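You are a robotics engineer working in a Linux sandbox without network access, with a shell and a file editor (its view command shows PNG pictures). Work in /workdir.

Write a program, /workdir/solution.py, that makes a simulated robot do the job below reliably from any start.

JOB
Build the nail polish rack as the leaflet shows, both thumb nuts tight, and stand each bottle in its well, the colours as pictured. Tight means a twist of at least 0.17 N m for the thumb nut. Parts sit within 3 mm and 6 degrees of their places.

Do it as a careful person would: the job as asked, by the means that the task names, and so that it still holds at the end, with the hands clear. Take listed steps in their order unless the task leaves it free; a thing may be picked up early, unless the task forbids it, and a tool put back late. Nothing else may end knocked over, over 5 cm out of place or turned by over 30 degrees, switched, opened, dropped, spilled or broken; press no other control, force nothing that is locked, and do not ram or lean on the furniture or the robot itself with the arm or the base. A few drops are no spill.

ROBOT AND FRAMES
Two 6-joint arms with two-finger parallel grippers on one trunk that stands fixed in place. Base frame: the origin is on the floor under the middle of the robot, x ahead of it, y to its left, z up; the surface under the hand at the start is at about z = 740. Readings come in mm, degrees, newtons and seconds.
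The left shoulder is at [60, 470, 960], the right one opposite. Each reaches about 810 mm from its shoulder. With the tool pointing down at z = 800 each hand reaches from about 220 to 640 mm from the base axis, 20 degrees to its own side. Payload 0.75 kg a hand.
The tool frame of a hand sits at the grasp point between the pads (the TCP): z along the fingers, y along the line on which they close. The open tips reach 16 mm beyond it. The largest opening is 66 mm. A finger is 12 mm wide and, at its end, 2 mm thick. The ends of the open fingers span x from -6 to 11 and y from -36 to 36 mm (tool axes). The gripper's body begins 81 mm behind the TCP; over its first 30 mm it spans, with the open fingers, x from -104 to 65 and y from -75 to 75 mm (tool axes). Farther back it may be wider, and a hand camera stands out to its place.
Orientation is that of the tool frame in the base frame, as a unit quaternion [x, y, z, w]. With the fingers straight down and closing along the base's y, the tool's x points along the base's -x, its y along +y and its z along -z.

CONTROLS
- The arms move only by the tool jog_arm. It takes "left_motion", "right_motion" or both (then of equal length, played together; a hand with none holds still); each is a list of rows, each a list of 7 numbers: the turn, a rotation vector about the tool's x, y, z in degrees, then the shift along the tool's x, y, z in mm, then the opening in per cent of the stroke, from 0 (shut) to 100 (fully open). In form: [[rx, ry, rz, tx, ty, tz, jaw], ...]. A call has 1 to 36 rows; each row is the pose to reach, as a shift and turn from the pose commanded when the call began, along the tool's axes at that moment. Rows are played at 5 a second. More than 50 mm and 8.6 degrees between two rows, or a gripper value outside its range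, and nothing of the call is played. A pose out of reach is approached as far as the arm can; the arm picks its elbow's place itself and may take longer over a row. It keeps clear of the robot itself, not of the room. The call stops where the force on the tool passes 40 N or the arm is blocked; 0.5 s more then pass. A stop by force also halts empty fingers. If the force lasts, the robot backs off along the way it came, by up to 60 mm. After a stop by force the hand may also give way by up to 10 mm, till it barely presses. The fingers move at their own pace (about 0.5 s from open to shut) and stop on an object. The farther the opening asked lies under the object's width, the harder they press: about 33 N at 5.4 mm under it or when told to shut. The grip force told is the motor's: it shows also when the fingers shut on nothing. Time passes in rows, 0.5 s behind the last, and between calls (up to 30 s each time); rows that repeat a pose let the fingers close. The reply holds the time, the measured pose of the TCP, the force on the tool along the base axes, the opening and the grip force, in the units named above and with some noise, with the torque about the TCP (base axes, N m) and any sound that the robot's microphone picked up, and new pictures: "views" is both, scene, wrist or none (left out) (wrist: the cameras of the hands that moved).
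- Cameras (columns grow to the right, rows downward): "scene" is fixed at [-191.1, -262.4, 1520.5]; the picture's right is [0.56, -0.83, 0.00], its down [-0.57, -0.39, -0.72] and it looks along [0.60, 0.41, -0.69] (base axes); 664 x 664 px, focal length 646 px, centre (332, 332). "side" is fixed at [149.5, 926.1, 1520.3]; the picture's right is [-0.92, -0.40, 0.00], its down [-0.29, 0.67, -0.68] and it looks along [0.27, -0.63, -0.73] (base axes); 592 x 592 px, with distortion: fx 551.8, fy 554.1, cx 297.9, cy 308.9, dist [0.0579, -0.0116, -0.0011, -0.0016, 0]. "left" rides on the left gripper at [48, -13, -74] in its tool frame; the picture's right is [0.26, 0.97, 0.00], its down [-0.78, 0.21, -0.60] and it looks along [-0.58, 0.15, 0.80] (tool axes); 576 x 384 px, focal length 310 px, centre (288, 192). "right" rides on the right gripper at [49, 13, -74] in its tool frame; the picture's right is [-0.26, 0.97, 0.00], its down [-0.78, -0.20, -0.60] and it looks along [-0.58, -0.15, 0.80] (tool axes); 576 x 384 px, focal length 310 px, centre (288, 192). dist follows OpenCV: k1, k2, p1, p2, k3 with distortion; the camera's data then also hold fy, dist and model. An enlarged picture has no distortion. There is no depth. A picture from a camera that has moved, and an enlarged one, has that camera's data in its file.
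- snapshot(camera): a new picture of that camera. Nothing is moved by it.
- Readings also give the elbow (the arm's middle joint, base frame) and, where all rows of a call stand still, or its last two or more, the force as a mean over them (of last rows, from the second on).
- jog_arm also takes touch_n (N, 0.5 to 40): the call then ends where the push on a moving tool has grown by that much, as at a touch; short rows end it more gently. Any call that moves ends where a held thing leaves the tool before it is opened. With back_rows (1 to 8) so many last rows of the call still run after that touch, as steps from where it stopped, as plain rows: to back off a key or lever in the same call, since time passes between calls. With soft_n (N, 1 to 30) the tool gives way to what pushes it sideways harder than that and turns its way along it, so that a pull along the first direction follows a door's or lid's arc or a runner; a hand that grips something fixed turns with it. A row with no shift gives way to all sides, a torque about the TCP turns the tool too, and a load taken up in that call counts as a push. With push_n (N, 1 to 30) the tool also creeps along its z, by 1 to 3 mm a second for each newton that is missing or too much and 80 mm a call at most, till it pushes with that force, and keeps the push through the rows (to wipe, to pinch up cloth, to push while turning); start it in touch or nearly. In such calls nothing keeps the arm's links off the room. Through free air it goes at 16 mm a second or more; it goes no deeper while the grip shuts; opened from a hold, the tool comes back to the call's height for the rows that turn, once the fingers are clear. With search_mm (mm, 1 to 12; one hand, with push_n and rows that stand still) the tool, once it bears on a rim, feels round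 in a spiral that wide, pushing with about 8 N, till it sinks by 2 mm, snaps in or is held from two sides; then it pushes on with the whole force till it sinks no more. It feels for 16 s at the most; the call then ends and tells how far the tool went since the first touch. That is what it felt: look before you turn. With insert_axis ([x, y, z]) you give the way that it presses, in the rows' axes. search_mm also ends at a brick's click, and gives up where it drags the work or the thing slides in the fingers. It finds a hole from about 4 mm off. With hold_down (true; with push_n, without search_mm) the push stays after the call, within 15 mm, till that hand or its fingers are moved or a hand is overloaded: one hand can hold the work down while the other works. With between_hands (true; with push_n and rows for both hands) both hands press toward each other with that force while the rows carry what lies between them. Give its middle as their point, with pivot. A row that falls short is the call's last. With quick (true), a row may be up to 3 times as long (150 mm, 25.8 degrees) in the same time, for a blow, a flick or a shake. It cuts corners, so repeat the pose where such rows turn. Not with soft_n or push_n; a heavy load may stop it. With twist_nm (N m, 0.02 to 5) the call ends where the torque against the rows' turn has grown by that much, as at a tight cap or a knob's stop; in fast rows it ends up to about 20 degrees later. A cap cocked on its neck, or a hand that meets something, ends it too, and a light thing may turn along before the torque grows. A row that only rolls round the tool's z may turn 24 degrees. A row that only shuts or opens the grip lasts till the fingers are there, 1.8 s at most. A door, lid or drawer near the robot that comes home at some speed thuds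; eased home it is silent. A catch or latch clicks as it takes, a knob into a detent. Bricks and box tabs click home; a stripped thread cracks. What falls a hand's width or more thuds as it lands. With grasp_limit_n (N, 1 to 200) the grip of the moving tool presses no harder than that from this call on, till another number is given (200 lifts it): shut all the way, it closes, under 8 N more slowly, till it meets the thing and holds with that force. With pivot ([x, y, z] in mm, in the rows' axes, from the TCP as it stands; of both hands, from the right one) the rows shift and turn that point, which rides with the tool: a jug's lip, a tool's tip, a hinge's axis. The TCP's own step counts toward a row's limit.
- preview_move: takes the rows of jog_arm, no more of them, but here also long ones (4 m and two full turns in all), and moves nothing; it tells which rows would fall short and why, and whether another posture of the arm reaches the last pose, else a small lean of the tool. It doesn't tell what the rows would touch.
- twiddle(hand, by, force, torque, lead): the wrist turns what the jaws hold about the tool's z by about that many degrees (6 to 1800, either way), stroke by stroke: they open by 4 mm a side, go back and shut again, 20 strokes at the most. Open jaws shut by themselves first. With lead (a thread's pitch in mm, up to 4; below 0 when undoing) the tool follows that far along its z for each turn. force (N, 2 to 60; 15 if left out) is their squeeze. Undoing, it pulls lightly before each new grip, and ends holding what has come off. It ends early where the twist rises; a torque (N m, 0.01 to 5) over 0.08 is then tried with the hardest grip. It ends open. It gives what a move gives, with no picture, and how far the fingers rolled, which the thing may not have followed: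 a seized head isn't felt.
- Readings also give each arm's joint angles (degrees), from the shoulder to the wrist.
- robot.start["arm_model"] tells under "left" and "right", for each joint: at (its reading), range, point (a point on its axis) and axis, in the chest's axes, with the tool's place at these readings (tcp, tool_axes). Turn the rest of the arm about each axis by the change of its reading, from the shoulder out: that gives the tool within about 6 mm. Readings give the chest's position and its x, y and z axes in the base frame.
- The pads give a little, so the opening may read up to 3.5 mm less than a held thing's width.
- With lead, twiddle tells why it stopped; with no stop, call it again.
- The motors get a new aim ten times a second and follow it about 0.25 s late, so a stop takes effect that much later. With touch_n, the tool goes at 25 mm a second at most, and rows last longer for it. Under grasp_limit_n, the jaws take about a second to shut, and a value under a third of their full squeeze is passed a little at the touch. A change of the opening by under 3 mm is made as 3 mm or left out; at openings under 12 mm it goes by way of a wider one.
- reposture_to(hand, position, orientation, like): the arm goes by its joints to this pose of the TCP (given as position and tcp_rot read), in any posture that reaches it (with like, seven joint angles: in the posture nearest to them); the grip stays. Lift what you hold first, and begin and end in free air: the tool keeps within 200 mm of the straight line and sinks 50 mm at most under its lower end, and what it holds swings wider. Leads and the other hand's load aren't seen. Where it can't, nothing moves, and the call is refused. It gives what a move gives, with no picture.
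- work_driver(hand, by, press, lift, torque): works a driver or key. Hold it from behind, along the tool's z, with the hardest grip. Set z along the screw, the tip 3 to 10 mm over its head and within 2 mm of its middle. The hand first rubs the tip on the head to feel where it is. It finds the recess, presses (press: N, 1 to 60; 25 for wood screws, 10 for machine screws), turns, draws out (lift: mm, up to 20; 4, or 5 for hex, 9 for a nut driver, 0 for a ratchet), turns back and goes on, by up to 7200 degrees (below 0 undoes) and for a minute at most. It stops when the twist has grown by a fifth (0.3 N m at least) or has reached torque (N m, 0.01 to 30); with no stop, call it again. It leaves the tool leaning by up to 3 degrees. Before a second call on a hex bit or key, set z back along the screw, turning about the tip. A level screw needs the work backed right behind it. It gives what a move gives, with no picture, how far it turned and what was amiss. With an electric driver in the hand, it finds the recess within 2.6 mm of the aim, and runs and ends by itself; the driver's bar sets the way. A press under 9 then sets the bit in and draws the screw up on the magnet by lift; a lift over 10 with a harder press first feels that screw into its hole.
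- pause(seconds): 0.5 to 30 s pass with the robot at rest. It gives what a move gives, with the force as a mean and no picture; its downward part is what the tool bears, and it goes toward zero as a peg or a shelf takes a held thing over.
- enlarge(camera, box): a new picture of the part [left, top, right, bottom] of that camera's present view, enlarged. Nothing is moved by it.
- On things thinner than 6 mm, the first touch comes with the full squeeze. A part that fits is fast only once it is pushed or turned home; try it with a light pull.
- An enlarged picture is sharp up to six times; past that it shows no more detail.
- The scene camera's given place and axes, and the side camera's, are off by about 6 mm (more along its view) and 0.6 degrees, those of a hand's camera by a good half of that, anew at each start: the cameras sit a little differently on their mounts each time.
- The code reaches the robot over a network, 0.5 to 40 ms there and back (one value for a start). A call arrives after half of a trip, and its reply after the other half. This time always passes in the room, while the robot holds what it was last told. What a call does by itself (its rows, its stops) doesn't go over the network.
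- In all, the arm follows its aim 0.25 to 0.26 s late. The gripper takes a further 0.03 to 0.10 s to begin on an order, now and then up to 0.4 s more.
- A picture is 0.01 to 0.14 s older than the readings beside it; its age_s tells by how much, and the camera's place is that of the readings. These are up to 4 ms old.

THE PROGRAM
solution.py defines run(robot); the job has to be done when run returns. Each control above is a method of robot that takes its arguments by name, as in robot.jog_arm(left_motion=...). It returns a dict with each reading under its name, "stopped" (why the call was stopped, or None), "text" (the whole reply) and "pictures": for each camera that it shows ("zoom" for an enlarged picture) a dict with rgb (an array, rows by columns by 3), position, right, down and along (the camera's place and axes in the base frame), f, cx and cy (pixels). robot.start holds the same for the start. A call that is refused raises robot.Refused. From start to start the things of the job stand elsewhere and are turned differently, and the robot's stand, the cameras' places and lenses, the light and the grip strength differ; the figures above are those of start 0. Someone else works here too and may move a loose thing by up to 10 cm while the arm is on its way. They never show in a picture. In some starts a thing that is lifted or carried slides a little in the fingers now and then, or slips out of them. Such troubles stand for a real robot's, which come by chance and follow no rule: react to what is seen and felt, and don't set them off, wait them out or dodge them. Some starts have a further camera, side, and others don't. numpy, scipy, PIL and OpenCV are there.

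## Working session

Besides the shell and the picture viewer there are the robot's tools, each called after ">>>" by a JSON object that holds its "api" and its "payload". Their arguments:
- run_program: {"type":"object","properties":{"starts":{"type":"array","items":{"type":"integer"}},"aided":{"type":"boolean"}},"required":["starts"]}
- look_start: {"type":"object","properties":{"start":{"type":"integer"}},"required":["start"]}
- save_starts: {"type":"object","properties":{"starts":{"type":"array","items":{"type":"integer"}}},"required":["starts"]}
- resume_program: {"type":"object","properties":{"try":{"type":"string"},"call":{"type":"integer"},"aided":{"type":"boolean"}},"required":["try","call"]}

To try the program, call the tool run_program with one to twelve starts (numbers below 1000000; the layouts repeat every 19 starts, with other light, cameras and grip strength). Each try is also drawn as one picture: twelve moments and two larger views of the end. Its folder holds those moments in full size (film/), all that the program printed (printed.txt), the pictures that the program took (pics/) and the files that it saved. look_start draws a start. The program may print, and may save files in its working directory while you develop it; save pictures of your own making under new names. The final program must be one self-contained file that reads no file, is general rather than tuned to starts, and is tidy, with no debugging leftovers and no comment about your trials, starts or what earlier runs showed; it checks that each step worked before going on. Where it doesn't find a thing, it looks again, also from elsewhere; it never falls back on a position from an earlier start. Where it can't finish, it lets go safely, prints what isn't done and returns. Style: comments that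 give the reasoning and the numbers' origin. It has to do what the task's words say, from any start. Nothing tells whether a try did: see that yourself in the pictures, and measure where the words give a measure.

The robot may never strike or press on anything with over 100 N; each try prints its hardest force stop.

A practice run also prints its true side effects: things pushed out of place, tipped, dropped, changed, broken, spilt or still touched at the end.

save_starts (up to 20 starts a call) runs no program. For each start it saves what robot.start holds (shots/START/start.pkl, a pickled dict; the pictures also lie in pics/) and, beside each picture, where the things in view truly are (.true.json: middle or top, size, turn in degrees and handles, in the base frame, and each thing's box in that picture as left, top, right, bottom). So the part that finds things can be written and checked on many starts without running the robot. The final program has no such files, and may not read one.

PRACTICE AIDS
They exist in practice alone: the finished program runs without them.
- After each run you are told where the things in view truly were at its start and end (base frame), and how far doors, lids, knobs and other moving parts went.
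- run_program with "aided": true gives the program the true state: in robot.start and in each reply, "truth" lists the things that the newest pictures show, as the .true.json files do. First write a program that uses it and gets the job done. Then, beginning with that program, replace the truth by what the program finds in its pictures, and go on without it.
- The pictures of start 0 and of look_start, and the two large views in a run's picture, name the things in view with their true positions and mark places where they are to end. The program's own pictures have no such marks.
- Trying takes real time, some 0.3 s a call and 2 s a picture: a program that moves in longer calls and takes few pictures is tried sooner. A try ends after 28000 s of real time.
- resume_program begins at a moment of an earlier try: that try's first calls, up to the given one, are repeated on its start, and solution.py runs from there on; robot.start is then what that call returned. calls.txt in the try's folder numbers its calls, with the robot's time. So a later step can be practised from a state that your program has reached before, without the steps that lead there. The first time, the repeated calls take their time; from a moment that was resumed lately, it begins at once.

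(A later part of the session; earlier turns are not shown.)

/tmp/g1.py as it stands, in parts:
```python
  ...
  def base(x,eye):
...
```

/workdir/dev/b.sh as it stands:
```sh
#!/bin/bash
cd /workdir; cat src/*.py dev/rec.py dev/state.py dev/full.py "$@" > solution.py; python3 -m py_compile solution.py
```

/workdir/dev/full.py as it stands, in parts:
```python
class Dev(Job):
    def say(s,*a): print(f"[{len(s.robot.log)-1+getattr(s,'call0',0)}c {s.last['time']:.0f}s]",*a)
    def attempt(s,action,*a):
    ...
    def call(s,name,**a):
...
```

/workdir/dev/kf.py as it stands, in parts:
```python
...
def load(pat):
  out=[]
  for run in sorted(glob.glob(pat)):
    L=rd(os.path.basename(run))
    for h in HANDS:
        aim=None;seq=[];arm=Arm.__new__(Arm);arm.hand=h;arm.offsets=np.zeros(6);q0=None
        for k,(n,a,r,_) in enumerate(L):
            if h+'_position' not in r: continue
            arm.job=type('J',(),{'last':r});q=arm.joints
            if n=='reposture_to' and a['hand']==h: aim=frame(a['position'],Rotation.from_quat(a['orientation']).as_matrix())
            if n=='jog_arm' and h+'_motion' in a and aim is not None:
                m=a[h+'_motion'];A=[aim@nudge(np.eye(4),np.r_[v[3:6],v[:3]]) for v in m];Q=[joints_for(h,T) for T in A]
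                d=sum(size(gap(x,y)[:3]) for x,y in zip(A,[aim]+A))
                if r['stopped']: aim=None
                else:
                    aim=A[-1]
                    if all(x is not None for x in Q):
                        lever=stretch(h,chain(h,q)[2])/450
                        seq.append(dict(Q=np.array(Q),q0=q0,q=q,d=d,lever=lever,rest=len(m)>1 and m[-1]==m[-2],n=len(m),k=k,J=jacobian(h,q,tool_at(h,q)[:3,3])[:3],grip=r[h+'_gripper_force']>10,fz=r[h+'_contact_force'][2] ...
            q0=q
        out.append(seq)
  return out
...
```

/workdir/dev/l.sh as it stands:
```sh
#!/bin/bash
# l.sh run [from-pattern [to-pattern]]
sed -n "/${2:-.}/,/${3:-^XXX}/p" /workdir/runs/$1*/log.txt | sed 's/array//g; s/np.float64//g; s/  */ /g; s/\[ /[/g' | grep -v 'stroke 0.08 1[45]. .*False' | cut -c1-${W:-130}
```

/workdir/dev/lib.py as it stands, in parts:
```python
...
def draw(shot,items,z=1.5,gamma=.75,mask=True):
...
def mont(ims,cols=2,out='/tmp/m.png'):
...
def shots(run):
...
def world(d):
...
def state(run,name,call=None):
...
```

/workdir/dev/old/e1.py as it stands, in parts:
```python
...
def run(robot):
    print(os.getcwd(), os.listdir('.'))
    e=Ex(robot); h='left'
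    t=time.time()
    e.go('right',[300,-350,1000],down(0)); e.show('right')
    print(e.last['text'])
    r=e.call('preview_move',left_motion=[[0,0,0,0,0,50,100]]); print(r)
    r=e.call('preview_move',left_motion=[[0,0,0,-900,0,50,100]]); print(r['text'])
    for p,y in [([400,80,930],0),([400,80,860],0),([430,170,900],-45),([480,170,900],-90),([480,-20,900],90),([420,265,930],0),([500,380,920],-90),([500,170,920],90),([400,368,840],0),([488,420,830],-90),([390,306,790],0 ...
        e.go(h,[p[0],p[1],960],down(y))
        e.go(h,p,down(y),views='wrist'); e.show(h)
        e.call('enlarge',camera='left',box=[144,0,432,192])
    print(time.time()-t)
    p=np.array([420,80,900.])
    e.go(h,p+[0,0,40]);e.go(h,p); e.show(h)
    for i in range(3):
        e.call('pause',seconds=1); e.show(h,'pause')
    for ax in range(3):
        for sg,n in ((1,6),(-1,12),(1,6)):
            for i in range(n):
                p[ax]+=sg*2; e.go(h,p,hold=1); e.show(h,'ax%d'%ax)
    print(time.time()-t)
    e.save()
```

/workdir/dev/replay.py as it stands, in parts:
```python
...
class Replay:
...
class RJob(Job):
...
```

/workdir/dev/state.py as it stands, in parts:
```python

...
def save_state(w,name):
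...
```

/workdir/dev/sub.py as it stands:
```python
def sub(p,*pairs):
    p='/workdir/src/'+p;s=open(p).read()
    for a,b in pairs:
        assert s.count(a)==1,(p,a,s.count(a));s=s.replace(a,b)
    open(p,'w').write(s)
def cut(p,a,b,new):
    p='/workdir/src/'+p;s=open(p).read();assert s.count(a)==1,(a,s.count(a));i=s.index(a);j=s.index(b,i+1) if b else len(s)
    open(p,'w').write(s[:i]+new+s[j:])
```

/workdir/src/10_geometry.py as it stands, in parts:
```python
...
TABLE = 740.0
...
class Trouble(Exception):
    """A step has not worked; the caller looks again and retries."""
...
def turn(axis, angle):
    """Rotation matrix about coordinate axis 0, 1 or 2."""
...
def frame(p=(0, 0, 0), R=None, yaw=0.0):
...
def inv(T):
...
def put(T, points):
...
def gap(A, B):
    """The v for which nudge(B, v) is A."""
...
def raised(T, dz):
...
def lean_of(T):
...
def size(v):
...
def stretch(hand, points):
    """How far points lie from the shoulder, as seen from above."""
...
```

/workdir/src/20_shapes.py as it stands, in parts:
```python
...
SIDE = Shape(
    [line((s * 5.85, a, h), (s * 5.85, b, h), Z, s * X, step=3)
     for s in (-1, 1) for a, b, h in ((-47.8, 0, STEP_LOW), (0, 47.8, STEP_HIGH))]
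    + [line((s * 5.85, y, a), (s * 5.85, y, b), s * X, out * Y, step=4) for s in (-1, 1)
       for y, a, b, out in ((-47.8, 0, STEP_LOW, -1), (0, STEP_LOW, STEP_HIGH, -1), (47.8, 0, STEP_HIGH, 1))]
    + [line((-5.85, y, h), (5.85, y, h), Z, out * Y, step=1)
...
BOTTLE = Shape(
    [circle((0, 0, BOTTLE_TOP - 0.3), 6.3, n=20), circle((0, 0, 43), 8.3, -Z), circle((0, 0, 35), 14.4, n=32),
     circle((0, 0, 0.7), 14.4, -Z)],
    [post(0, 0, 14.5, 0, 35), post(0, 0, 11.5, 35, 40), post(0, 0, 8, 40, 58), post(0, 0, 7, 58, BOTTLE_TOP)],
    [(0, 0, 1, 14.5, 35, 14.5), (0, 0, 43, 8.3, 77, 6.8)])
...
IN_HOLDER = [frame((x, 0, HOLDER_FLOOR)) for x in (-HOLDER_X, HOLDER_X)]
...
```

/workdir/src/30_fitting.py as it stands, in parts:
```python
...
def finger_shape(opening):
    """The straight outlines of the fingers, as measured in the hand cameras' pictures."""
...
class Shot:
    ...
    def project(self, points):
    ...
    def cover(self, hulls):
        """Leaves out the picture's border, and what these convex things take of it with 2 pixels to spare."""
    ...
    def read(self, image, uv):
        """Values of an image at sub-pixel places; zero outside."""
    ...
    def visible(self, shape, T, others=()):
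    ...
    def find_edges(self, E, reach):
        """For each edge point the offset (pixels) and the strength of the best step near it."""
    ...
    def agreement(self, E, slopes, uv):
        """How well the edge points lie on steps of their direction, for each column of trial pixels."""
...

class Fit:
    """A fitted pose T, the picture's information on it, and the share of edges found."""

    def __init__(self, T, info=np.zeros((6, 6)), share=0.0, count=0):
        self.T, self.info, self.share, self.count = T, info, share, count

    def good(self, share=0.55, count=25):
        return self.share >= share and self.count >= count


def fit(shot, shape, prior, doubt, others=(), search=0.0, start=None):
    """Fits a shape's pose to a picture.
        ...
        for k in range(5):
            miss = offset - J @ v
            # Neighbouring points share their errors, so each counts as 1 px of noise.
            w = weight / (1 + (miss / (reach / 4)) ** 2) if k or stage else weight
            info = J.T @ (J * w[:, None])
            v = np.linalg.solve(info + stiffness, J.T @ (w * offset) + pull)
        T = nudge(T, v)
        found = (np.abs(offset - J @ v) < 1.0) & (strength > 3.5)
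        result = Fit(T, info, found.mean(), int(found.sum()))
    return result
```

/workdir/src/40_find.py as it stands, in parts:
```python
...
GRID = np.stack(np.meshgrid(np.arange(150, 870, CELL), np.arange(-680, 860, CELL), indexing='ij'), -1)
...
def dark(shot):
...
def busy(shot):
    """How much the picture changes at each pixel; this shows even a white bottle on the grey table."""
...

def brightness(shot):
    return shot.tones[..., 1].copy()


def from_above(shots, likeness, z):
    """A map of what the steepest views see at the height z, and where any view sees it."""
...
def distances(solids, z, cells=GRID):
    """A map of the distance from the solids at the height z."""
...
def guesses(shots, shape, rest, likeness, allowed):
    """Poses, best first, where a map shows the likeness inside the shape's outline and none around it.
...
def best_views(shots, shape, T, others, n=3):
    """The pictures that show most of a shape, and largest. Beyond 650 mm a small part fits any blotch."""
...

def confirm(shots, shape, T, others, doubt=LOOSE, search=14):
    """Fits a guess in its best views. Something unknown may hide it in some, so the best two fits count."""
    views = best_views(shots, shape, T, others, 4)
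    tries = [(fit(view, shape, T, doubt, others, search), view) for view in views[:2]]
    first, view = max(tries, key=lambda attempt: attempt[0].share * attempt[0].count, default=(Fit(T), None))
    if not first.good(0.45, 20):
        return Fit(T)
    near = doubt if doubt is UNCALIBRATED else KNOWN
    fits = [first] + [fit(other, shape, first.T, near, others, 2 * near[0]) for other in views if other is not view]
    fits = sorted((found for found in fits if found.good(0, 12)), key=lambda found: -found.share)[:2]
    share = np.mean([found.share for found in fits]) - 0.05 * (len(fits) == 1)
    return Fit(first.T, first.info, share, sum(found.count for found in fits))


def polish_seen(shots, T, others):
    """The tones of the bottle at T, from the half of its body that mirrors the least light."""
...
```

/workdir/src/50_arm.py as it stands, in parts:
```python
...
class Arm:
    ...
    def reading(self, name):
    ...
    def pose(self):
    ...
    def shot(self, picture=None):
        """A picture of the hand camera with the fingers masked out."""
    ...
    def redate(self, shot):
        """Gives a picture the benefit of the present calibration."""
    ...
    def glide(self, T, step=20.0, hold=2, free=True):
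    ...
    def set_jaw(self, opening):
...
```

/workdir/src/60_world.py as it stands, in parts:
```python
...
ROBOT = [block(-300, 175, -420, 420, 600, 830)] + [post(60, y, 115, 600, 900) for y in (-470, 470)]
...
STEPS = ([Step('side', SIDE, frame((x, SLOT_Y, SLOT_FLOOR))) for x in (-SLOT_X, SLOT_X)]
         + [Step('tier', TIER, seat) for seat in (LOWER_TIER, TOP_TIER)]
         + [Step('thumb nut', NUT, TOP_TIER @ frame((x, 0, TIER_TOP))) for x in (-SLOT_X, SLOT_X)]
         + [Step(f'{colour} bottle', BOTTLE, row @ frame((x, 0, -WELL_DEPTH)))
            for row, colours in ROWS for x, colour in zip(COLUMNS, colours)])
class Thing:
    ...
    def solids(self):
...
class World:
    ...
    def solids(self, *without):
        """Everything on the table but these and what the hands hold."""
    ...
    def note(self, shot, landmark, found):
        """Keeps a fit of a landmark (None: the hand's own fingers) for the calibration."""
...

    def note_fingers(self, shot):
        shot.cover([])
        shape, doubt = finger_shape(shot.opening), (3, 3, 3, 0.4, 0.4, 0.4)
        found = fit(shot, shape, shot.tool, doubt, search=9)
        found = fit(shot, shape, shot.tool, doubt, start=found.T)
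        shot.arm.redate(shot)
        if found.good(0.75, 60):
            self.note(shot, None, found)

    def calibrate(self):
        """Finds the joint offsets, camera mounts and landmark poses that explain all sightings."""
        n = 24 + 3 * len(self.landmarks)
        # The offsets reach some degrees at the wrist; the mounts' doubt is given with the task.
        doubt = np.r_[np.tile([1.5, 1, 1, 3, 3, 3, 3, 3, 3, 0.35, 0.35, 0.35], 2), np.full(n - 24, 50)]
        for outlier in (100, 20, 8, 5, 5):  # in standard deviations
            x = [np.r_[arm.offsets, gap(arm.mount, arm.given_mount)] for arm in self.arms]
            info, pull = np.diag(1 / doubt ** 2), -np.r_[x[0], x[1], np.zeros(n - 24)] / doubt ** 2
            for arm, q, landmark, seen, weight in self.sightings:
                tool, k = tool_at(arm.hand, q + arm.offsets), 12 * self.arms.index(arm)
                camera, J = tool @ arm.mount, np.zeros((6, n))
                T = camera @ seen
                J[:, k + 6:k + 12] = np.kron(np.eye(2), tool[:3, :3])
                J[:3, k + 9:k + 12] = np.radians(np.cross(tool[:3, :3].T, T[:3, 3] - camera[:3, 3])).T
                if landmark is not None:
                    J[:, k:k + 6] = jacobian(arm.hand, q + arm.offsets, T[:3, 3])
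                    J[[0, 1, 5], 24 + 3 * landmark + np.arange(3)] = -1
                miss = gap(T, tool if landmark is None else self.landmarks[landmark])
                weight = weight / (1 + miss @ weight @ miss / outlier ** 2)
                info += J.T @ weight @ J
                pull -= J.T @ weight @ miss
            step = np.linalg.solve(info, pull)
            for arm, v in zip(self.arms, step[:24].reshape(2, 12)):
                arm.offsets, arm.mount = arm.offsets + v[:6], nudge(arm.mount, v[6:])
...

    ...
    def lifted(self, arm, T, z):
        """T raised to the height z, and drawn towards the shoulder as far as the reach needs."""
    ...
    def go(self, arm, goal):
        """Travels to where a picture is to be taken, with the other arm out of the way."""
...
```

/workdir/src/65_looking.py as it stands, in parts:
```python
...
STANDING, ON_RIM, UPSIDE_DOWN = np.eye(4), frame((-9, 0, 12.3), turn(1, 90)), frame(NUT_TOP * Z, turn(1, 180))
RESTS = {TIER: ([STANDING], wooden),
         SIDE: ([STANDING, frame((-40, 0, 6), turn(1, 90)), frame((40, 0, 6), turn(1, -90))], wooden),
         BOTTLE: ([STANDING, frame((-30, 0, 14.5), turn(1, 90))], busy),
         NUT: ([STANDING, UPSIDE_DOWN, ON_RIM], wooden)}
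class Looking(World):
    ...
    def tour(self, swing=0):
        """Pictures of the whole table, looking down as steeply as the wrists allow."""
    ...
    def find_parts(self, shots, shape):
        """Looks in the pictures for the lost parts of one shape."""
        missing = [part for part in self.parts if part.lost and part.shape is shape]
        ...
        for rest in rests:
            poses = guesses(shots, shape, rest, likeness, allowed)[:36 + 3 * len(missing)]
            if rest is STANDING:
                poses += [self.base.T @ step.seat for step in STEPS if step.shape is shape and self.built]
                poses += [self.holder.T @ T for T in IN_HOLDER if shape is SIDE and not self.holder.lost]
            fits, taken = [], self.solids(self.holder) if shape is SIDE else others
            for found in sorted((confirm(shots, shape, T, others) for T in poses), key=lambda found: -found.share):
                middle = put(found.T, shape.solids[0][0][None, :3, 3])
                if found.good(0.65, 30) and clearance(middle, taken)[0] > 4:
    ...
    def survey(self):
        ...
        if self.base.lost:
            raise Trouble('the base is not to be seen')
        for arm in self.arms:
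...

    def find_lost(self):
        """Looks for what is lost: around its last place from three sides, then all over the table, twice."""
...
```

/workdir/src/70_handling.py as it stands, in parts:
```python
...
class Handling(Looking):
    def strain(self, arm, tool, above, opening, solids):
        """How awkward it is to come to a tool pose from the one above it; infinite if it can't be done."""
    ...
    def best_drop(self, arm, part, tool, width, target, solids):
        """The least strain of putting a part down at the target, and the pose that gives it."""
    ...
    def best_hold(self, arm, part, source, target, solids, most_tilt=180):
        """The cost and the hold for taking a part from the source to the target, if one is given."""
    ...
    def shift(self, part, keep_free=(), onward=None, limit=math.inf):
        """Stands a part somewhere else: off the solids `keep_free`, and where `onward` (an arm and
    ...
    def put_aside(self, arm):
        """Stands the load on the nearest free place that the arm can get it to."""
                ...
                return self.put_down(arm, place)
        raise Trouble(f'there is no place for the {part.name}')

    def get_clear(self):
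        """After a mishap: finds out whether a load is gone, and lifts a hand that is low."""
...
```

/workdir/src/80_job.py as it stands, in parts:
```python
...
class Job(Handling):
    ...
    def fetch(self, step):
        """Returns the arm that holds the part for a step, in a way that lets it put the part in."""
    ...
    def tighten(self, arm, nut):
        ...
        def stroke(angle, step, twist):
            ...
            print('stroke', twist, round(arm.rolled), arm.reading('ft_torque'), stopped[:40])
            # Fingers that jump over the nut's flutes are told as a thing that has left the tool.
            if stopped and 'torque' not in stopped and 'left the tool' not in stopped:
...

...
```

View /tmp/m.png

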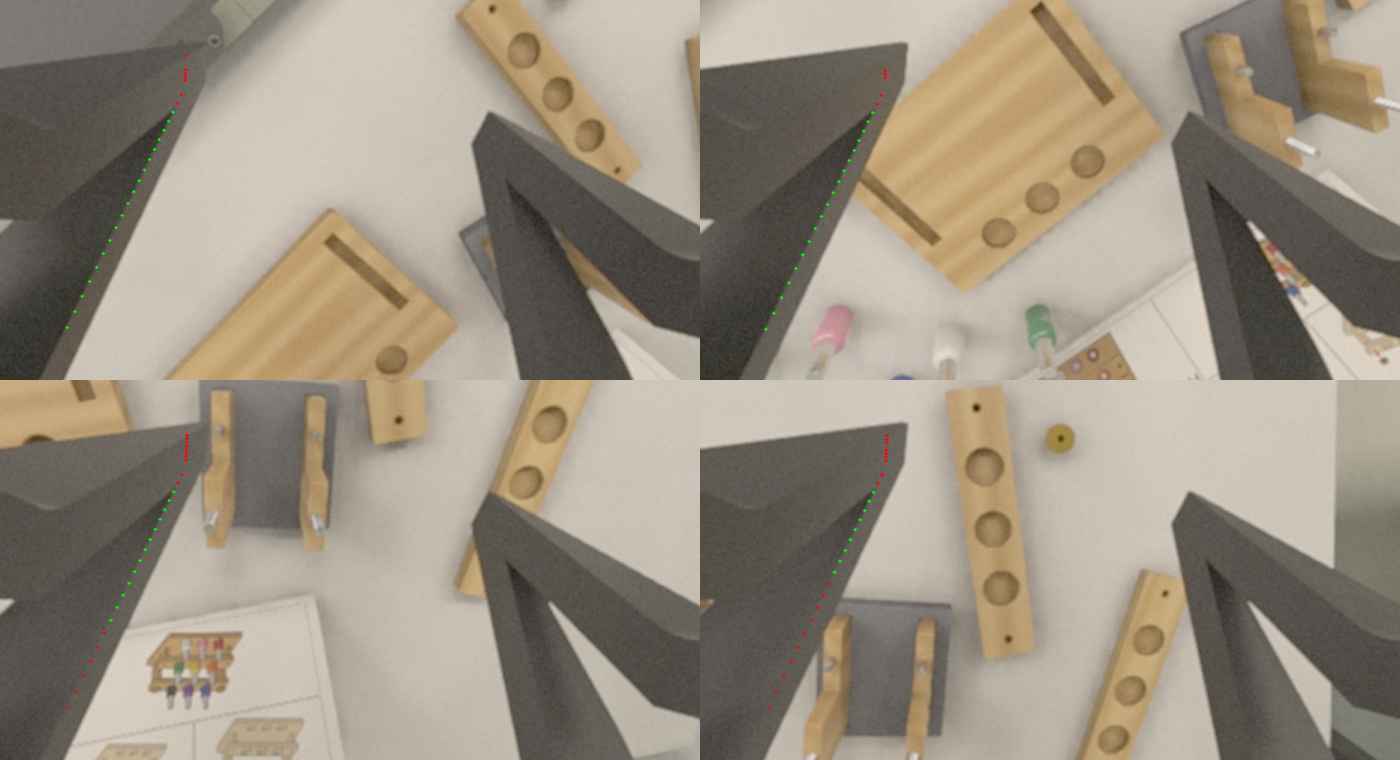

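```bash
cd /workdir; cat > /tmp/a.py <<'E'
exec(open('/workdir/dev/replay.py').read())
def run1(run):
    r=Replay(run);j=RJob(r);sh=j.tour();out=''
    for arm in j.arms:
        res=[]
        for s in [s for s in sh if s.arm is arm]:
            s.cover([]);shape=finger_shape(s.opening);doubt=(3,3,4,.4,.4,.4);F=[]
            for d in (-10,-5,0,5,10):
                f=fit(s,shape,s.tool,doubt,search=9,start=frame(d*s.T[:3,2])@s.tool);f=fit(s,shape,s.tool,doubt,start=f.T)
                E=s.visible(shape,f.T);uv,n,o,st=s.find_edges(E,2);F.append((np.mean(np.minimum(st,40)*(abs(o)<1)),f.share,gap(inv(f.T)@s.T,arm.given_mount)))
            b=max(F,key=lambda x:x[0]);res.append((*b,F[2][1],size(F[2][2][:3]-b[2][:3]),size(max(F,key=lambda x:x[1])[2][:3]-b[2][:3])))
        G=np.array([x[2] for x in res]);m=np.median(G,0)
        out+=f"\n{run[-2:]} {arm.hand[0]} {m} dev {np.abs(G-m)[:,:3].max():.1f} share {np.array([x[1] for x in res]).min():.2f} str {np.median([x[0] for x in res]):.0f} old off {sum(x[4]>1.5 for x in res)} byshare off {sum(x[5]>1.5 for x in res)}"
    print(out[1:],flush=True)
for run in sys.argv[1:]: run1(run)
E
(python3 /tmp/a.py 033_start82 033_start78 033_start85 033_start87 033_start89 033_start91 033_start92 033_start93 & python3 /tmp/a.py 031_start58 031_start62 031_start64 031_start65 031_start67 031_start69 031_start71 031_start75; wait)
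```

```text
82 l [ 3.73 -3.44 -7.36 -0.09 -0.01  0.29] dev 0.2 share 0.91 str 35 old off 5 byshare off 0
82 r [ 1.42  2.15 -1.85 -0.08 -0.18  0.17] dev 0.1 share 0.98 str 37 old off 0 byshare off 0
58 l [-3.45  1.47  1.59 -0.09 -0.31 -0.11] dev 0.1 share 0.99 str 37 old off 0 byshare off 0
58 r [-2.67  0.76  4.54 -0.14  0.38  0.33] dev 0.1 share 0.97 str 36 old off 0 byshare off 0
78 l [-4.03  0.02 -2.5  -0.16 -0.16 -0.12] dev 0.3 share 0.87 str 37 old off 0 byshare off 1
78 r [ 1.58  0.05 -2.46  0.1   0.28  0.09] dev 0.1 share 0.91 str 34 old off 0 byshare off 0
62 l [ 1.39 -1.25 -3.5  -0.04  0.13  0.19] dev 0.1 share 0.95 str 35 old off 0 byshare off 0
62 r [-4.96 -2.1   3.13 -0.06  0.27  0.  ] dev 0.1 share 0.98 str 37 old off 3 byshare off 0
85 l [-2.1  -0.75 -1.47 -0.04  0.15  0.26] dev 0.2 share 0.86 str 32 old off 0 byshare off 0
85 r [-0.37  2.73 -1.64  0.1  -0.1   0.05] dev 0.1 share 0.98 str 38 old off 0 byshare off 0
64 l [-0.54 -3.18  1.11 -0.27 -0.15 -0.02] dev 0.3 share 0.85 str 37 old off 0 byshare off 1
64 r [-2.61  1.8   2.21  0.05 -0.2   0.08] dev 0.1 share 0.94 str 38 old off 0 byshare off 0
87 l [-0.13  0.71  0.18  0.28 -0.01 -0.53] dev 0.1 share 0.94 str 36 old off 0 byshare off 0
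87 r [-2.7   0.31 -2.66  0.08 -0.11 -0.25] dev 0.1 share 0.89 str 39 old off 0 byshare off 1
65 l [-1.85  2.59 -3.78 -0.26  0.05 -0.18] dev 0.2 share 0.93 str 38 old off 0 byshare off 0
65 r [ 2.93 -0.46 -2.8   0.15  0.29 -0.01] dev 0.1 share 0.86 str 35 old off 0 byshare off 1
89 l [-1.79  1.87  2.73 -0.34  0.23 -0.23] dev 0.1 share 0.98 str 37 old off 0 byshare off 0
89 r [ 1.59 -1.4  -6.83 -0.14 -0.11  0.41] dev 0.1 share 0.96 str 35 old off 1 byshare off 0
67 l [-3.02 -0.32  6.06 -0.16  0.14 -0.23] dev 0.2 share 0.93 str 36 old off 6 byshare off 0
67 r [-4.83  2.77 -1.7   0.47 -0.13 -0.07] dev 0.3 share 0.82 str 37 old off 0 byshare off 1
91 l [ 0.76  0.79 -1.17 -0.03 -0.17 -0.06] dev 0.1 share 0.90 str 34 old off 0 byshare off 1
91 r [-1.47  2.44  0.03 -0.21 -0.18  0.02] dev 0.1 share 0.88 str 38 old off 0 byshare off 0
69 l [-3.66  1.25  1.17 -0.13 -0.12 -0.17] dev 0.1 share 0.97 str 35 old off 0 byshare off 0
69 r [-3.64 -0.03  1.8   0.12 -0.23  0.13] dev 0.2 share 0.93 str 38 old off 0 byshare off 0
92 l [-2.48 -0.36 -0.25 -0.04  0.12 -0.09] dev 0.1 share 0.96 str 35 old off 0 byshare off 0
92 r [-0.51  4.88  1.29 -0.29  0.16  0.  ] dev 0.1 share 0.91 str 38 old off 0 byshare off 0
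71 l [-2.   -1.36 -2.31 -0.02 -0.04 -0.29] dev 0.3 share 0.87 str 38 old off 0 byshare off 1
71 r [ 0.26 -0.12  0.97  0.12 -0.08 -0.07] dev 0.2 share 0.91 str 39 old off 0 byshare off 0
93 l [-2.52  2.5  -0.79 -0.1  -0.12 -0.14] dev 0.1 share 0.88 str 33 old off 0 byshare off 1
93 r [ 1.08  2.1   1.1   0.08  0.06 -0.42] dev 0.1 share 0.97 str 38 old off 0 byshare off 0
75 l [-6.49 -2.23  5.45  0.14  0.11 -0.23] dev 0.1 share 0.88 str 37 old off 6 byshare off 0
75 r [-4.32 -1.28 -0.02  0.24  0.15  0.05] dev 0.2 share 0.94 str 38 old off 0 byshare off 0
```

```bash
cd /workdir; python3 - <<'E'
exec(open('dev/sub.py').read())
cut('30_fitting.py','class Fit:','    def good(','''class Fit:
    """A fitted pose T, the picture's information on it, and the share, number and contrast of the edges found."""

    def __init__(self, T, info=np.zeros((6, 6)), share=0.0, count=0, contrast=0.0):
        self.T, self.info, self.share, self.count, self.contrast = T, info, share, count, contrast

''')
sub('30_fitting.py',("Fit(T, info, found.mean(), int(found.sum()))","Fit(T, info, found.mean(), int(found.sum()), np.mean(found * np.minimum(strength, 40)))"))
cut('60_world.py','    def note_fingers(','    def calibrate(','''    def note_fingers(self, shot):
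        """The camera may sit a centimetre off along its view. From there the faint ribs on the
        fingers would fit too, so the fit with the most contrast is taken: that of their outline."""
        shot.cover([])
        shape, doubt = finger_shape(shot.opening), (3, 3, 4, 0.4, 0.4, 0.4)
        starts = [fit(shot, shape, shot.tool, doubt, search=10, start=frame(d * shot.T[:3, 2]) @ shot.tool).T
                  for d in range(-15, 16, 5)]
        found = max((fit(shot, shape, shot.tool, doubt, start=T) for T in starts), key=lambda found: found.contrast)
        if found.good(0.75, 60):
            self.note(shot, None, found)
        shot.arm.redate(shot)

''')
sub('60_world.py',("[1.5, 1, 1, 3, 3, 3, 3, 3, 3, 0.35, 0.35, 0.35]","[1.5, 1, 1, 3, 3, 3, 3, 3, 4, 0.35, 0.35, 0.35]"))
E
cat > /tmp/a.py <<'E'
exec(open('/workdir/dev/lib.py').read())
S=shots('033_start78');ims=[]
cs=[c for c in sorted(S) if 586<c<647];sh=[]
for c in cs[:8]:
    d=S[c];print(c,d['by'],d['tool'][:3,3],[(t['centre'],t['yaw'],t['tilt']) for t in d['truth'] or [] if 'pink' in t['name']])
for c in cs[1:7]:
    d=S[c];w,arm,s=world(d);T=frame((236,-26,754.5),turn(2,-59)@turn(1,90))@frame((0,0,-39))
    ims.append(draw(s,[],z=1))
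mont(ims,2)
E
python3 /tmp/a.py
```

```text
589 ['fetch', 'pick', 'pick'] [267.61   4.82 856.79] [([274.0, -4.0, 779.0], -75.0, 0)]
600 ['find_lost', 'find_lost', 'look'] [ 217.9   -50.14 1002.16] [([236.0, -26.0, 755.0], -59.0, 90)]
602 ['find_lost', 'find_lost', 'look'] [268.07 -75.61 999.35] [([236.0, -26.0, 755.0], -59.0, 90)]
604 ['find_lost', 'find_lost', 'look'] [ 196.16    3.29 1003.66] [([236.0, -26.0, 755.0], -59.0, 90)]
606 ['find_lost', 'find_lost', 'tour'] [ 388.68 -423.71 1023.58] [([236.0, -26.0, 755.0], -59.0, 90)]
608 ['find_lost', 'find_lost', 'tour'] [ 524.55 -388.22 1027.62] [([236.0, -26.0, 755.0], -59.0, 90)]
610 ['find_lost', 'find_lost', 'tour'] [ 432.81 -181.38 1028.56] [([236.0, -26.0, 755.0], -59.0, 90)]
612 ['find_lost', 'find_lost', 'tour'] [ 294.76 -236.57 1028.38] [([236.0, -26.0, 755.0], -59.0, 90)]
```

View /tmp/m.png

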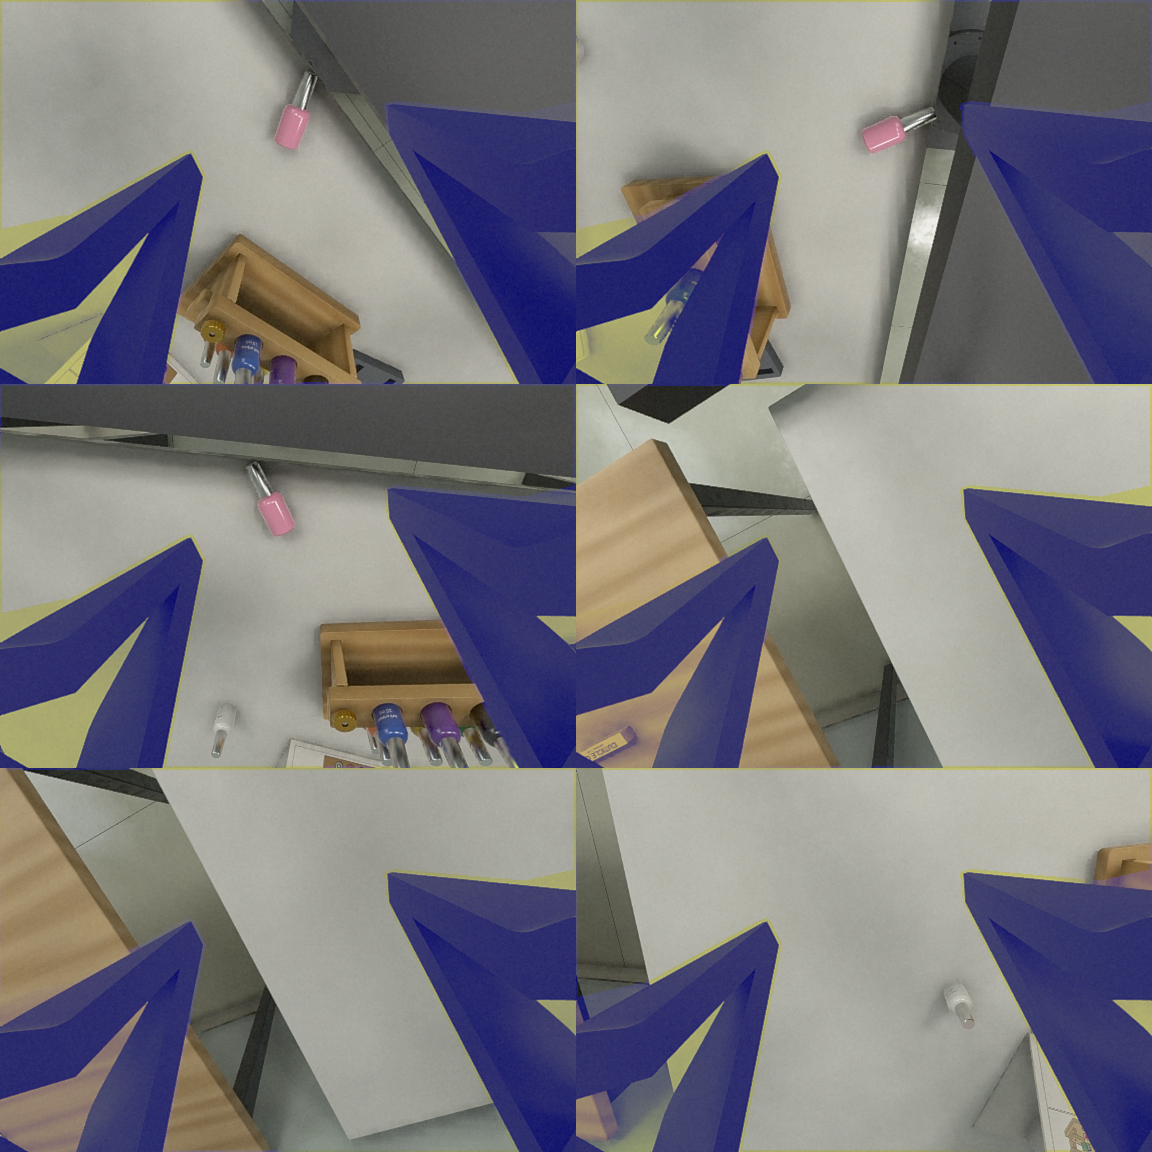

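```bash
cd /workdir; cat > /tmp/a.py <<'E'
exec(open('/workdir/dev/lib.py').read())
S=shots('033_start78');j=state('033_start78','s_13');sh=[world(S[c])[2] for c in (600,602,604)]
for t,(n,s,T,lost,seat) in zip(j.things,S[600]['things']): t.T,t.lost,t.seat=T,lost,seat
others=j.solids()+ROBOT;allowed = (distances(j.table, TABLE) < 10) & (distances(others, TABLE + 8) > 6)
rest=RESTS[BOTTLE][0][1];ims=[]
print(put(j.table[0][0],(-450,0,0)))
for k,G in enumerate(guesses(sh,BOTTLE,rest,busy,allowed)[:40]):
    c=put(G,(0,0,39))
    if size(c[:2]-(236,-26))<45:
        f=confirm(sh,BOTTLE,G,others);print(k,c,G[:3,2],f.share,f.count,put(f.T,(0,0,39)),f.T[:3,2])
for a in range(0,360,15):
    T=frame((236,-26,754.5),turn(2,a)@turn(1,90))@frame((0,0,-39));f=confirm(sh,BOTTLE,T,others)
    if f.share>.55: print(a,f.share,f.count,put(f.T,(0,0,39)),f.T[:3,2],polish_seen(sh,f.T,others));B=f
m=from_above(sh,busy,754.5)[0];i,jj=int((236-150)/2.5),int((-26+680)/2.5);ims.append(cv2.resize(np.dstack([m[:80,jj-40:jj+40]*255]*3).astype(np.uint8),(400,400),interpolation=0))
for v in sh[:2]:
    im=draw(v,[(BOTTLE,B.T,others)],z=3);u,w=((v.project(put(B.T,(0,0,35)))+.5)*3).astype(int);u=np.clip(u,200,im.shape[1]-200);w=np.clip(w,200,im.shape[0]-200);ims.append(im[w-200:w+200,u-200:u+200])
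mont(ims,3)
E
python3 /tmp/a.py
```

```text
[219.17 149.99 740.  ]
7 [241.3  -35.63 754.5 ] [0.98 0.21 0.  ] 0.49316096747289406 108 [235.95 -29.96 754.49] [0.98 0.18 0.  ]
21 [270.   -6.  754.5] [0. 1. 0.] 0.0 0 [270.   -6.  754.5] [0. 1. 0.]
45 0.5651746187899656 114 [241.32 -28.61 754.52] [0.71 0.71 0.  ] [ 0.08  0.06 -0.37]
195 0.6544401544401545 131 [236.96 -28.12 754.47] [-0.92 -0.4  -0.  ] [ 0.39  0.13 -0.07]
210 0.8136363636363637 179 [236.53 -25.15 754.44] [-0.86 -0.5  -0.  ] [ 0.42  0.15 -0.02]
225 0.6058322411533421 125 [237.37 -27.38 754.51] [-0.79 -0.61 -0.  ] [ 0.4   0.13 -0.05]
```

View /tmp/m.png

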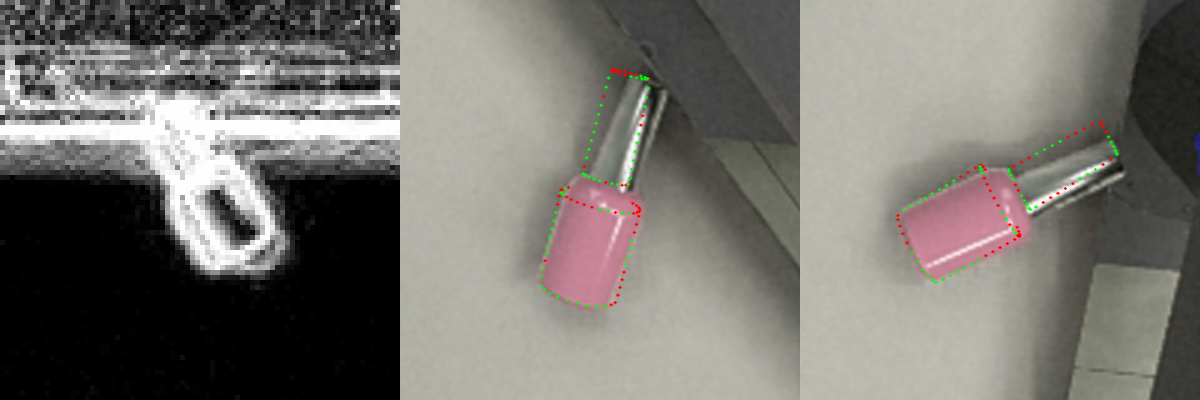

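```bash
cd /workdir; cat > /tmp/a.py <<'E'
exec(open('/workdir/dev/lib.py').read())
for run,st,rng in (('033_start78','s_5',list(range(216,250))+list(range(589,596))),('033_start92','s_place_base',range(0))):
  j=state(run,st)
  if not rng: rng=[k for k,e in enumerate(j.log) if e[2].get('stopped') and 'left the' in e[2]['stopped']][0];rng=range(rng-5,rng+2)
  for k in rng:
    n,a,d,_=j.log[k]
    if n=='jog_arm':
        arm=j.left if 'left_motion' in a else j.right;j.at(k)
        if arm.opening<30 or d['stopped']: print(k,d['time'],len(a[arm.hand+'_motion']),put(arm.pose,(0,0,16)),arm.opening,arm.reading('gripper_force'),(d['stopped'] or '')[:18],[(t['centre'],t['tilt']) for t in d.get('truth',[]) if 'nut' in t['name'] and t['centre'][2]<850][:1] if k<300 else '')
E
python3 /tmp/a.py; W=150 dev/l.sh 033_start92 place_base '==== 0' | grep -v slide; W=150 dev/l.sh 033_start87 | grep -B6 -A6 'out of reach'
```

```text
221 455.1 2 [332.49  76.18 743.84] 23.7 32.8  [([334.0, 77.0, 747.0], 0)]
222 456.4 4 [331.88  77.07 767.13] 24.7 0.1  [([328.0, 83.0, 749.0], 34)]
223 457.1 23 [332.5   76.32 772.19] 0.0 25.9 stopped in row 1 ( [([331.0, 80.0, 746.0], 0)]
224 458.3 2 [332.86  75.79 772.24] 14.0 0.1  [([331.0, 80.0, 746.0], 0)]
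225 460.4 8 [335.5   72.67 826.41] 14.0 0.1  [([331.0, 80.0, 746.0], 0)]
233 476.1 2 [329.63  79.82 742.27] 23.4 33.0  [([330.0, 80.0, 747.0], 0)]
234 478.0 4 [330.    79.54 766.55] 0.0 24.6 stopped in row 4 ( [([330.0, 81.0, 746.0], 0)]
235 479.2 2 [330.22  79.67 766.47] 14.0 0.1  [([330.0, 81.0, 746.0], 0)]
236 481.3 8 [331.64  77.32 820.91] 14.0 0.1  [([330.0, 81.0, 746.0], 0)]
245 497.7 2 [328.49  80.42 743.42] 23.4 33.1  [([330.0, 81.0, 747.0], 0)]
246 499.0 4 [327.57  81.61 766.59] 23.4 33.2  [([329.0, 83.0, 770.0], 0)]
247 501.2 23 [327.99  83.27 895.99] 0.0 25.6 stopped in row 8 ( [([371.0, 48.0, 746.0], 180)]
248 502.1 2 [328.22  83.03 895.99] 14.0 0.1  [([371.0, 48.0, 746.0], 180)]
249 504.3 8 [328.43  82.88 949.96] 14.0 0.0  [([371.0, 48.0, 746.0], 180)]
592 1299.0 2 [274.65  -5.51 792.03] 14.3 33.2  
593 1300.3 4 [273.92  -3.36 814.51] 14.3 33.4  
594 1302.6 32 [272.76  -2.35 923.13] 0.0 26.3 stopped in row 5 ( 
595 1303.5 2 [273.25  -2.06 923.12] 14.0 0.1  
86 184.8 2 [320.78 -32.3  792.45] 14.3 19.8  [([406.0, 306.0, 746.0], 0)]
87 186.1 4 [319.99 -33.52 815.17] 15.6 0.1  [([406.0, 306.0, 746.0], 0)]
88 188.7 11 [ 364.14 -141.7   817.38] 0.0 16.5 stopped in row 7 ( [([406.0, 306.0, 746.0], 0)]
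89 189.8 2 [ 364.62 -141.23  817.31] 14.0 0.0  [([406.0, 306.0, 746.0], 0)]
[45c 78s] ==== place_base 
[45c 78s] find_lost ['holder', 'side', 'side']
[66c 130s] pick left red bottle 0 [253.2 120.5]
[73c 152s] put_down left [502.5 455. ]
 grip 0.93 71 [-0.1 0.6 0.6 -0.4 1. 0. ]
[80c 165s] pick right green bottle 0 [318.9 -32. ]
[87c 186s] put_down right [367.5 -175. ]
189 s: the right arm was stopped: stopped in row 7 (right hand): the held thing left the tool; the commanded pose is now the measured one
[90c 192s] find_lost ['green bottle']
[93c 196s] pick right green bottle 0 [334.3 -69.1]
[100c 219s] put_down right [367.5 -175. ]
 grip 0.77 51 [-0.5 -1. -0.4 0.9 -0.3 0. ]
[107c 230s] pick left purple bottle 0 [349.7 83.5]
[115c 258s] put_down left [567.5 505. ]
 grip 0.96 72 [0.1 0.6 0.7 -0.4 1. 0. ]
[141c 305s] slid [306.4 108.6] -88 False
[141c 305s] ==== 0 side
 grip 0.91 58 [0.4 -0.2 0.1 0.2 0.4 -0. ]
entered black bottle [-0.5 -0.2 3.9 0.7 1.1 -0.1] -6.1 [0.6, -0.1, 1.2]
home -1.2 [4.1, -4.6, 1.4]
misfit black bottle 0.84 79 [-0.2 -0.1 -0. 0.6 0.8 -0. ]
[419c 782s] ==== 9 orange bottle
[430c 806s] pick right orange bottle 20 [413.5 -359. ]
820 s: the way is out of reach
[440c 822s] put_down right [412.5 -355. ]
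 grip 0.83 74 [-0.1 0.4 -0.9 -0.6 0.1 0.2]
[447c 833s] pick right orange bottle 0 [415.5 -354. ]
[454c 843s] put_down right [302.5 -20. ]
 grip 0.87 65 [0.1 0.4 0.7 -0.6 0.7 -0. ]
[461c 857s] pick left orange bottle 0 [303.2 -19.4]
```

```bash
cd /workdir; python3 - <<'E'
exec(open('dev/sub.py').read())
sub('40_find.py',('''def confirm(shots''','''def best_turn(shots, shape, T, others):
    """A map shows where a fallen part lies, but hardly which way. Returns how well its edges
    can be made to agree with a picture near T, and the pose that does so."""
    middle, best = put(T, shape.solids[0][0][:3, 3]), (0, T)
    shifts = np.array(list(itertools.product(range(-22, 23, 2), range(-22, 23, 2), [0])))
    for view in best_views(shots, shape, T, others, 1):
        slopes = view.slopes(1.6)
        for yaw in range(0, 360, 8):
            turned = frame(middle, yaw=yaw) @ frame(-middle) @ T
            E = view.visible(shape, turned, others)
            if len(E) > 24:
                E = E[::1 + len(E) // 70]
                score = view.agreement(E, slopes, view.project(E[:, None, :3] + shifts))
                if score.max() > best[0]:
                    best = score.max(), frame(shifts[score.argmax()]) @ turned
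    return best


def confirm(shots'''))
sub('65_looking.py',("""                poses += [self.holder.T @ T for T in IN_HOLDER if shape is SIDE and not self.holder.lost]
""","""                poses += [self.holder.T @ T for T in IN_HOLDER if shape is SIDE and not self.holder.lost]
            elif rest is not UPSIDE_DOWN:
                poses = [best_turn(shots, shape, T, others)[1] for T in poses[:20]]
"""))
E
cat > /tmp/a.py <<'E'
exec(open('/workdir/dev/lib.py').read());import time
S=shots('033_start78');j=state('033_start78','s_13');sh=[world(S[c])[2] for c in (600,602,604)]
for v in ([0],[1],[2],[0,1,2]):
    for t,(n,s,T,lost,seat) in zip(j.things,S[600]['things']): t.T,t.lost,t.seat=T,lost,seat
    p=j.parts[13];t=time.time();j.find_parts([sh[k] for k in v],BOTTLE);print(v,p.lost,put(p.T,(0,0,39)),p.T[:3,2],time.time()-t)
def pick(arm,part,hold): print('pick',arm.hand,hold.tilt);arm.load,arm.grip,arm.width=part,inv(hold.tool),hold.width
def put_down(arm,place): arm.load.T=j.best_drop(arm,arm.load,inv(arm.grip),arm.width,place,j.solids())[1];print(arm.load.T[:3,3],arm.load.T[:3,2]);arm.load=arm.grip=None
j.pick=pick;j.put_down=put_down;j.find_lost=lambda:None
t=time.time();j.fetch(STEPS[13]);print(time.time()-t)
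E
python3 /tmp/a.py
```

```text
[0] True [272.51  -1.94 910.06] [ 0. -0.  1.] 7.94654655456543
[1] True [272.51  -1.94 910.06] [ 0. -0.  1.] 7.561180353164673
[2] True [272.51  -1.94 910.06] [ 0. -0.  1.] 8.23679256439209
[0, 1, 2] True [272.51  -1.94 910.06] [ 0. -0.  1.] 11.153826475143433
pick left 0
0.16415095329284668
```

```bash
cd /workdir; cat > /tmp/a.py <<'E'
exec(open('/workdir/dev/lib.py').read())
S=shots('033_start78');j=state('033_start78','s_13');sh=[world(S[c])[2] for c in (600,602,604)]
for t,(n,s,T,lost,seat) in zip(j.things,S[600]['things']): t.T,t.lost,t.seat=T,lost,seat
others=j.solids()+ROBOT;allowed = (distances(j.table, TABLE) < 10) & (distances(others, TABLE + 8) > 6)
rest=RESTS[BOTTLE][0][1];ims=[]
for k,G in enumerate(guesses(sh,BOTTLE,rest,busy,allowed)[:20]):
    s,T=best_turn(sh,BOTTLE,G,others);f=confirm(sh,BOTTLE,T,others);print(k,put(G,(0,0,17))[:2],round(s,1),put(T,(0,0,39))[:2],T[:2,2],round(f.share,2),f.count,put(f.T,(0,0,39))[:2],polish_seen(sh,f.T,others) if f.share>.5 else '')
E
python3 /tmp/a.py
```

```text
0 [637.07 -78.64] 6.1 [649.06 -83.94] [1.   0.03] 0.0 0 [649.06 -83.94] 
1 [573.12 334.71] 0 [593.22 343.66] [0.91 0.41] 0.0 0 [593.22 343.66] 
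2 [211.36 359.57] 6.1 [209.06 365.45] [-0.1   0.99] 0.43 42 [210.82 374.32] 
3 [667.72  27.3 ] 6.4 [684.52  46.41] [ 0.99 -0.14] 0.0 0 [684.52  46.41] 
4 [623.12  45.29] 4.0 [666.87  50.09] [ 0.99 -0.14] 0.0 0 [666.87  50.09] 
5 [213.64 300.43] 6.0 [210.94 313.42] [-0.03  1.  ] 0.46 46 [212.11 330.01] 
6 [377.5 387. ] 6.6 [408.88 407.25] [ 0.99 -0.1 ] 0.42 34 [408.97 411.23] 
7 [219.78 -40.2 ] 4.9 [233.26 -20.01] [0.88 0.47] 0.56 115 [233.62 -18.93] [-0.01 -0.03 -0.61]
8 [502.64 316.98] 0 [489.71 334.78] [-0.59  0.81] 0.0 0 [489.71 334.78] 
9 [438.86 324.57] 0 [436.56 346.45] [-0.1   0.99] 0.0 0 [436.56 346.45] 
10 [630.  279.5] 0 [630.  301.5] [0. 1.] 0.0 0 [630.  301.5] 
11 [410.22 444.8 ] 0 [388.7  449.37] [-0.98  0.21] 0.0 0 [388.7  449.37] 
12 [217.5 194.5] 5.3 [210.   183.55] [-0.07 -1.  ] 0.43 94 [209.09 184.64] 
13 [649.71 139.38] 4.4 [644.86 174.16] [0.79 0.62] 0.42 57 [632.77 164.58] 
14 [360.  224.5] 5.1 [377.01 250.29] [-0.14  0.99] 0.0 0 [377.01 250.29] 
15 [213.64 185.43] 5.1 [209.96 183.76] [-0.17 -0.98] 0.47 104 [213.   180.71] 
16 [384.8   97.72] 4.9 [400.4   91.78] [ 0.07 -1.  ] 0.45 56 [398.71  92.02] 
17 [394.02  55.14] 5.0 [431.31  71.11] [1.   0.07] 0.0 0 [431.31  71.11] 
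18 [445.5  52.5] 5.0 [444.45  60.  ] [1.   0.07] 0.61 54 [444.52  64.12] [ 0.21 -0.54 -0.69]
19 [377.7  139.78] 3.9 [386.25 146.48] [-0.34  0.94] 0.48 54 [389.15 149.07] 
```

```bash
cd /workdir; python3 - <<'E'
exec(open('dev/sub.py').read())
sub('40_find.py',("middle, best = put(T, shape.solids[0][0][:3, 3]), (0, T)","middle, best = put(T, shape.height / 2 * Z), (0, T)"),
('''def brightness(shot):''','''def striking(shot):
    """As `busy`, but with the inside of all that is coloured or dark."""
    r, g, b = cv2.split(shot.tones)
    return np.maximum(busy(shot), np.clip(np.maximum(np.abs(r - g) + np.abs(b - g) - 0.12, -0.5 - g) / 0.2, 0, 1))


def brightness(shot):'''))
sub('65_looking.py',("            poses = guesses(shots, shape, rest, likeness, allowed)[","            poses = guesses(shots, shape, rest, striking if shape is BOTTLE and rest is not STANDING else likeness, allowed)["))
E
sed -i 's/guesses(sh,BOTTLE,rest,busy/guesses(sh,BOTTLE,rest,striking/' /tmp/a.py; python3 /tmp/a.py | awk '$0 ~ /\] *$/ || 1' | head -8
cat > dev/e3.py <<'E'

def truth_of(w,part,near):
    t=w.robot.snapshot(camera='scene').get('truth',[])+w.last.get('truth',[])
    t=[x for x in t if part.name.split()[-1 if part.shape is not BOTTLE else 0] in x['name']]
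    x=min(t,key=lambda x:size(np.array(x['centre'][:2])-near),default=None);return x and (x['centre'],x['yaw'],x['tilt'])
def topple(w,part,rng):
    w.find_lost();solids=w.solids(part)
    c,hold,arm=min([(*w.best_hold(a,part,part.T,None,solids),a) for a in w.arms],key=lambda o:o[0])
    if hold is None: raise Trouble('no first hold')
    room=np.minimum(distances(solids,748),-distances(w.table,TABLE)+35);ok=np.argwhere((room>65)&(abs(stretch(arm.hand,GRID)-450)<110))
    for n in range(3000):
        p=GRID[tuple(ok[rng.integers(len(ok))])]
        tip=frame(R=turn(2,rng.uniform(0,360)))@frame(R=turn(1,rng.choice([-1,1])*38));T=frame((*p,TABLE+25))@tip
        if w.strain(arm,T@hold.tool,raised(T@hold.tool,50),50,solids)<25: break
    else: raise Trouble('no place')
    w.pick(arm,part,hold);w.go(arm,raised(T@hold.tool,20));arm.glide(T@hold.tool)
    part.T=arm.pose@arm.grip;part.lost=True;arm.load=arm.grip=None;arm.set_jaw(66);w.call('pause',seconds=1);arm.glide(w.lifted(arm,arm.pose,900),25)
    w.say('DROPPED',part.name,p,truth_of(w,part,p))
def right_it(w,part):
    for _ in range(3):
        w.find_lost();w.say('found',put(part.T,part.shape.height/2*Z),round(lean_of(part.T)),truth_of(w,part,part.T[:2,3]))
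        if lean_of(part.T)<5: break
        if not w.shift(part): raise Trouble('no hold')
    w.say('RIGHTED',part.name,part.T[:2,3],truth_of(w,part,part.T[:2,3]))
def main(robot):
    w=Dev(robot);w.attempt(w.survey);w.find_lost();rng=np.random.default_rng(int(abs(w.base.T[0,3]*100)))
    tour=w.tour;w.tour=lambda *a:[]
    B={p.name.split()[0]:p for p in w.parts if p.shape is BOTTLE}
    for k,part in enumerate([B['white'],w.parts[0],B['black'],B[rng.choice(['yellow','orange'])],w.parts[1],B[rng.choice(['red','pink','green','blue','purple'])]]):
        try:
            topple(w,part,rng);save_state(w,f'r_{k}')
            for n in range(3):
                try: right_it(w,part);break
                except Trouble as e:
                    w.say('TROUBLE',e);w.get_clear()
                    for a in w.arms:
                        if a.load: w.put_aside(a)
                    if 'not to be seen' in str(e) or 'no hold' in str(e): raise
        except Trouble as e:
            w.say('GAVE UP',e);w.get_clear()
            for p in [p for p in w.parts if p.lost]:
                t=truth_of(w,p,p.T[:2,3]);p.found(frame((*t[0][:2],740)) if t else frame((2000,0,740)))
    w.say('END')
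E
dev/b.sh dev/e3.py
```

```text
0 [637.07 -78.64] 5.8 [646.95 -82.94] [1.   0.03] 0.0 0 [646.95 -82.94] 
1 [211.36 364.57] 6.3 [209.06 364.45] [-0.1   0.99] 0.42 41 [210.84 373.84] 
2 [667.72  27.3 ] 5.4 [668.2   33.87] [-1.    0.07] 0.64 37 [673.53  39.58] [-0.01 -0.02 -0.31]
3 [572.64 338.48] 0 [593.56 345.28] [0.95 0.31] 0.0 0 [593.56 345.28] 
4 [215.2  304.78] 5.8 [212.63 316.3 ] [-0.07  1.  ] 0.5 68 [212.06 330.33] [-0.03 -0.03 -0.58]
5 [623.12  45.29] 4.7 [665.22  32.34] [-1.    0.07] 0.56 31 [680.06  34.56] [nan nan nan]
6 [268.7   -7.84] 6.3 [235.98 -24.19] [-0.85 -0.53] 0.82 180 [236.56 -25.13] [ 0.43  0.16 -0.01]
7 [213.86 175.43] 5.4 [209.56 157.55] [-0.1   0.99] 0.0 0 [209.56 157.55] 
```

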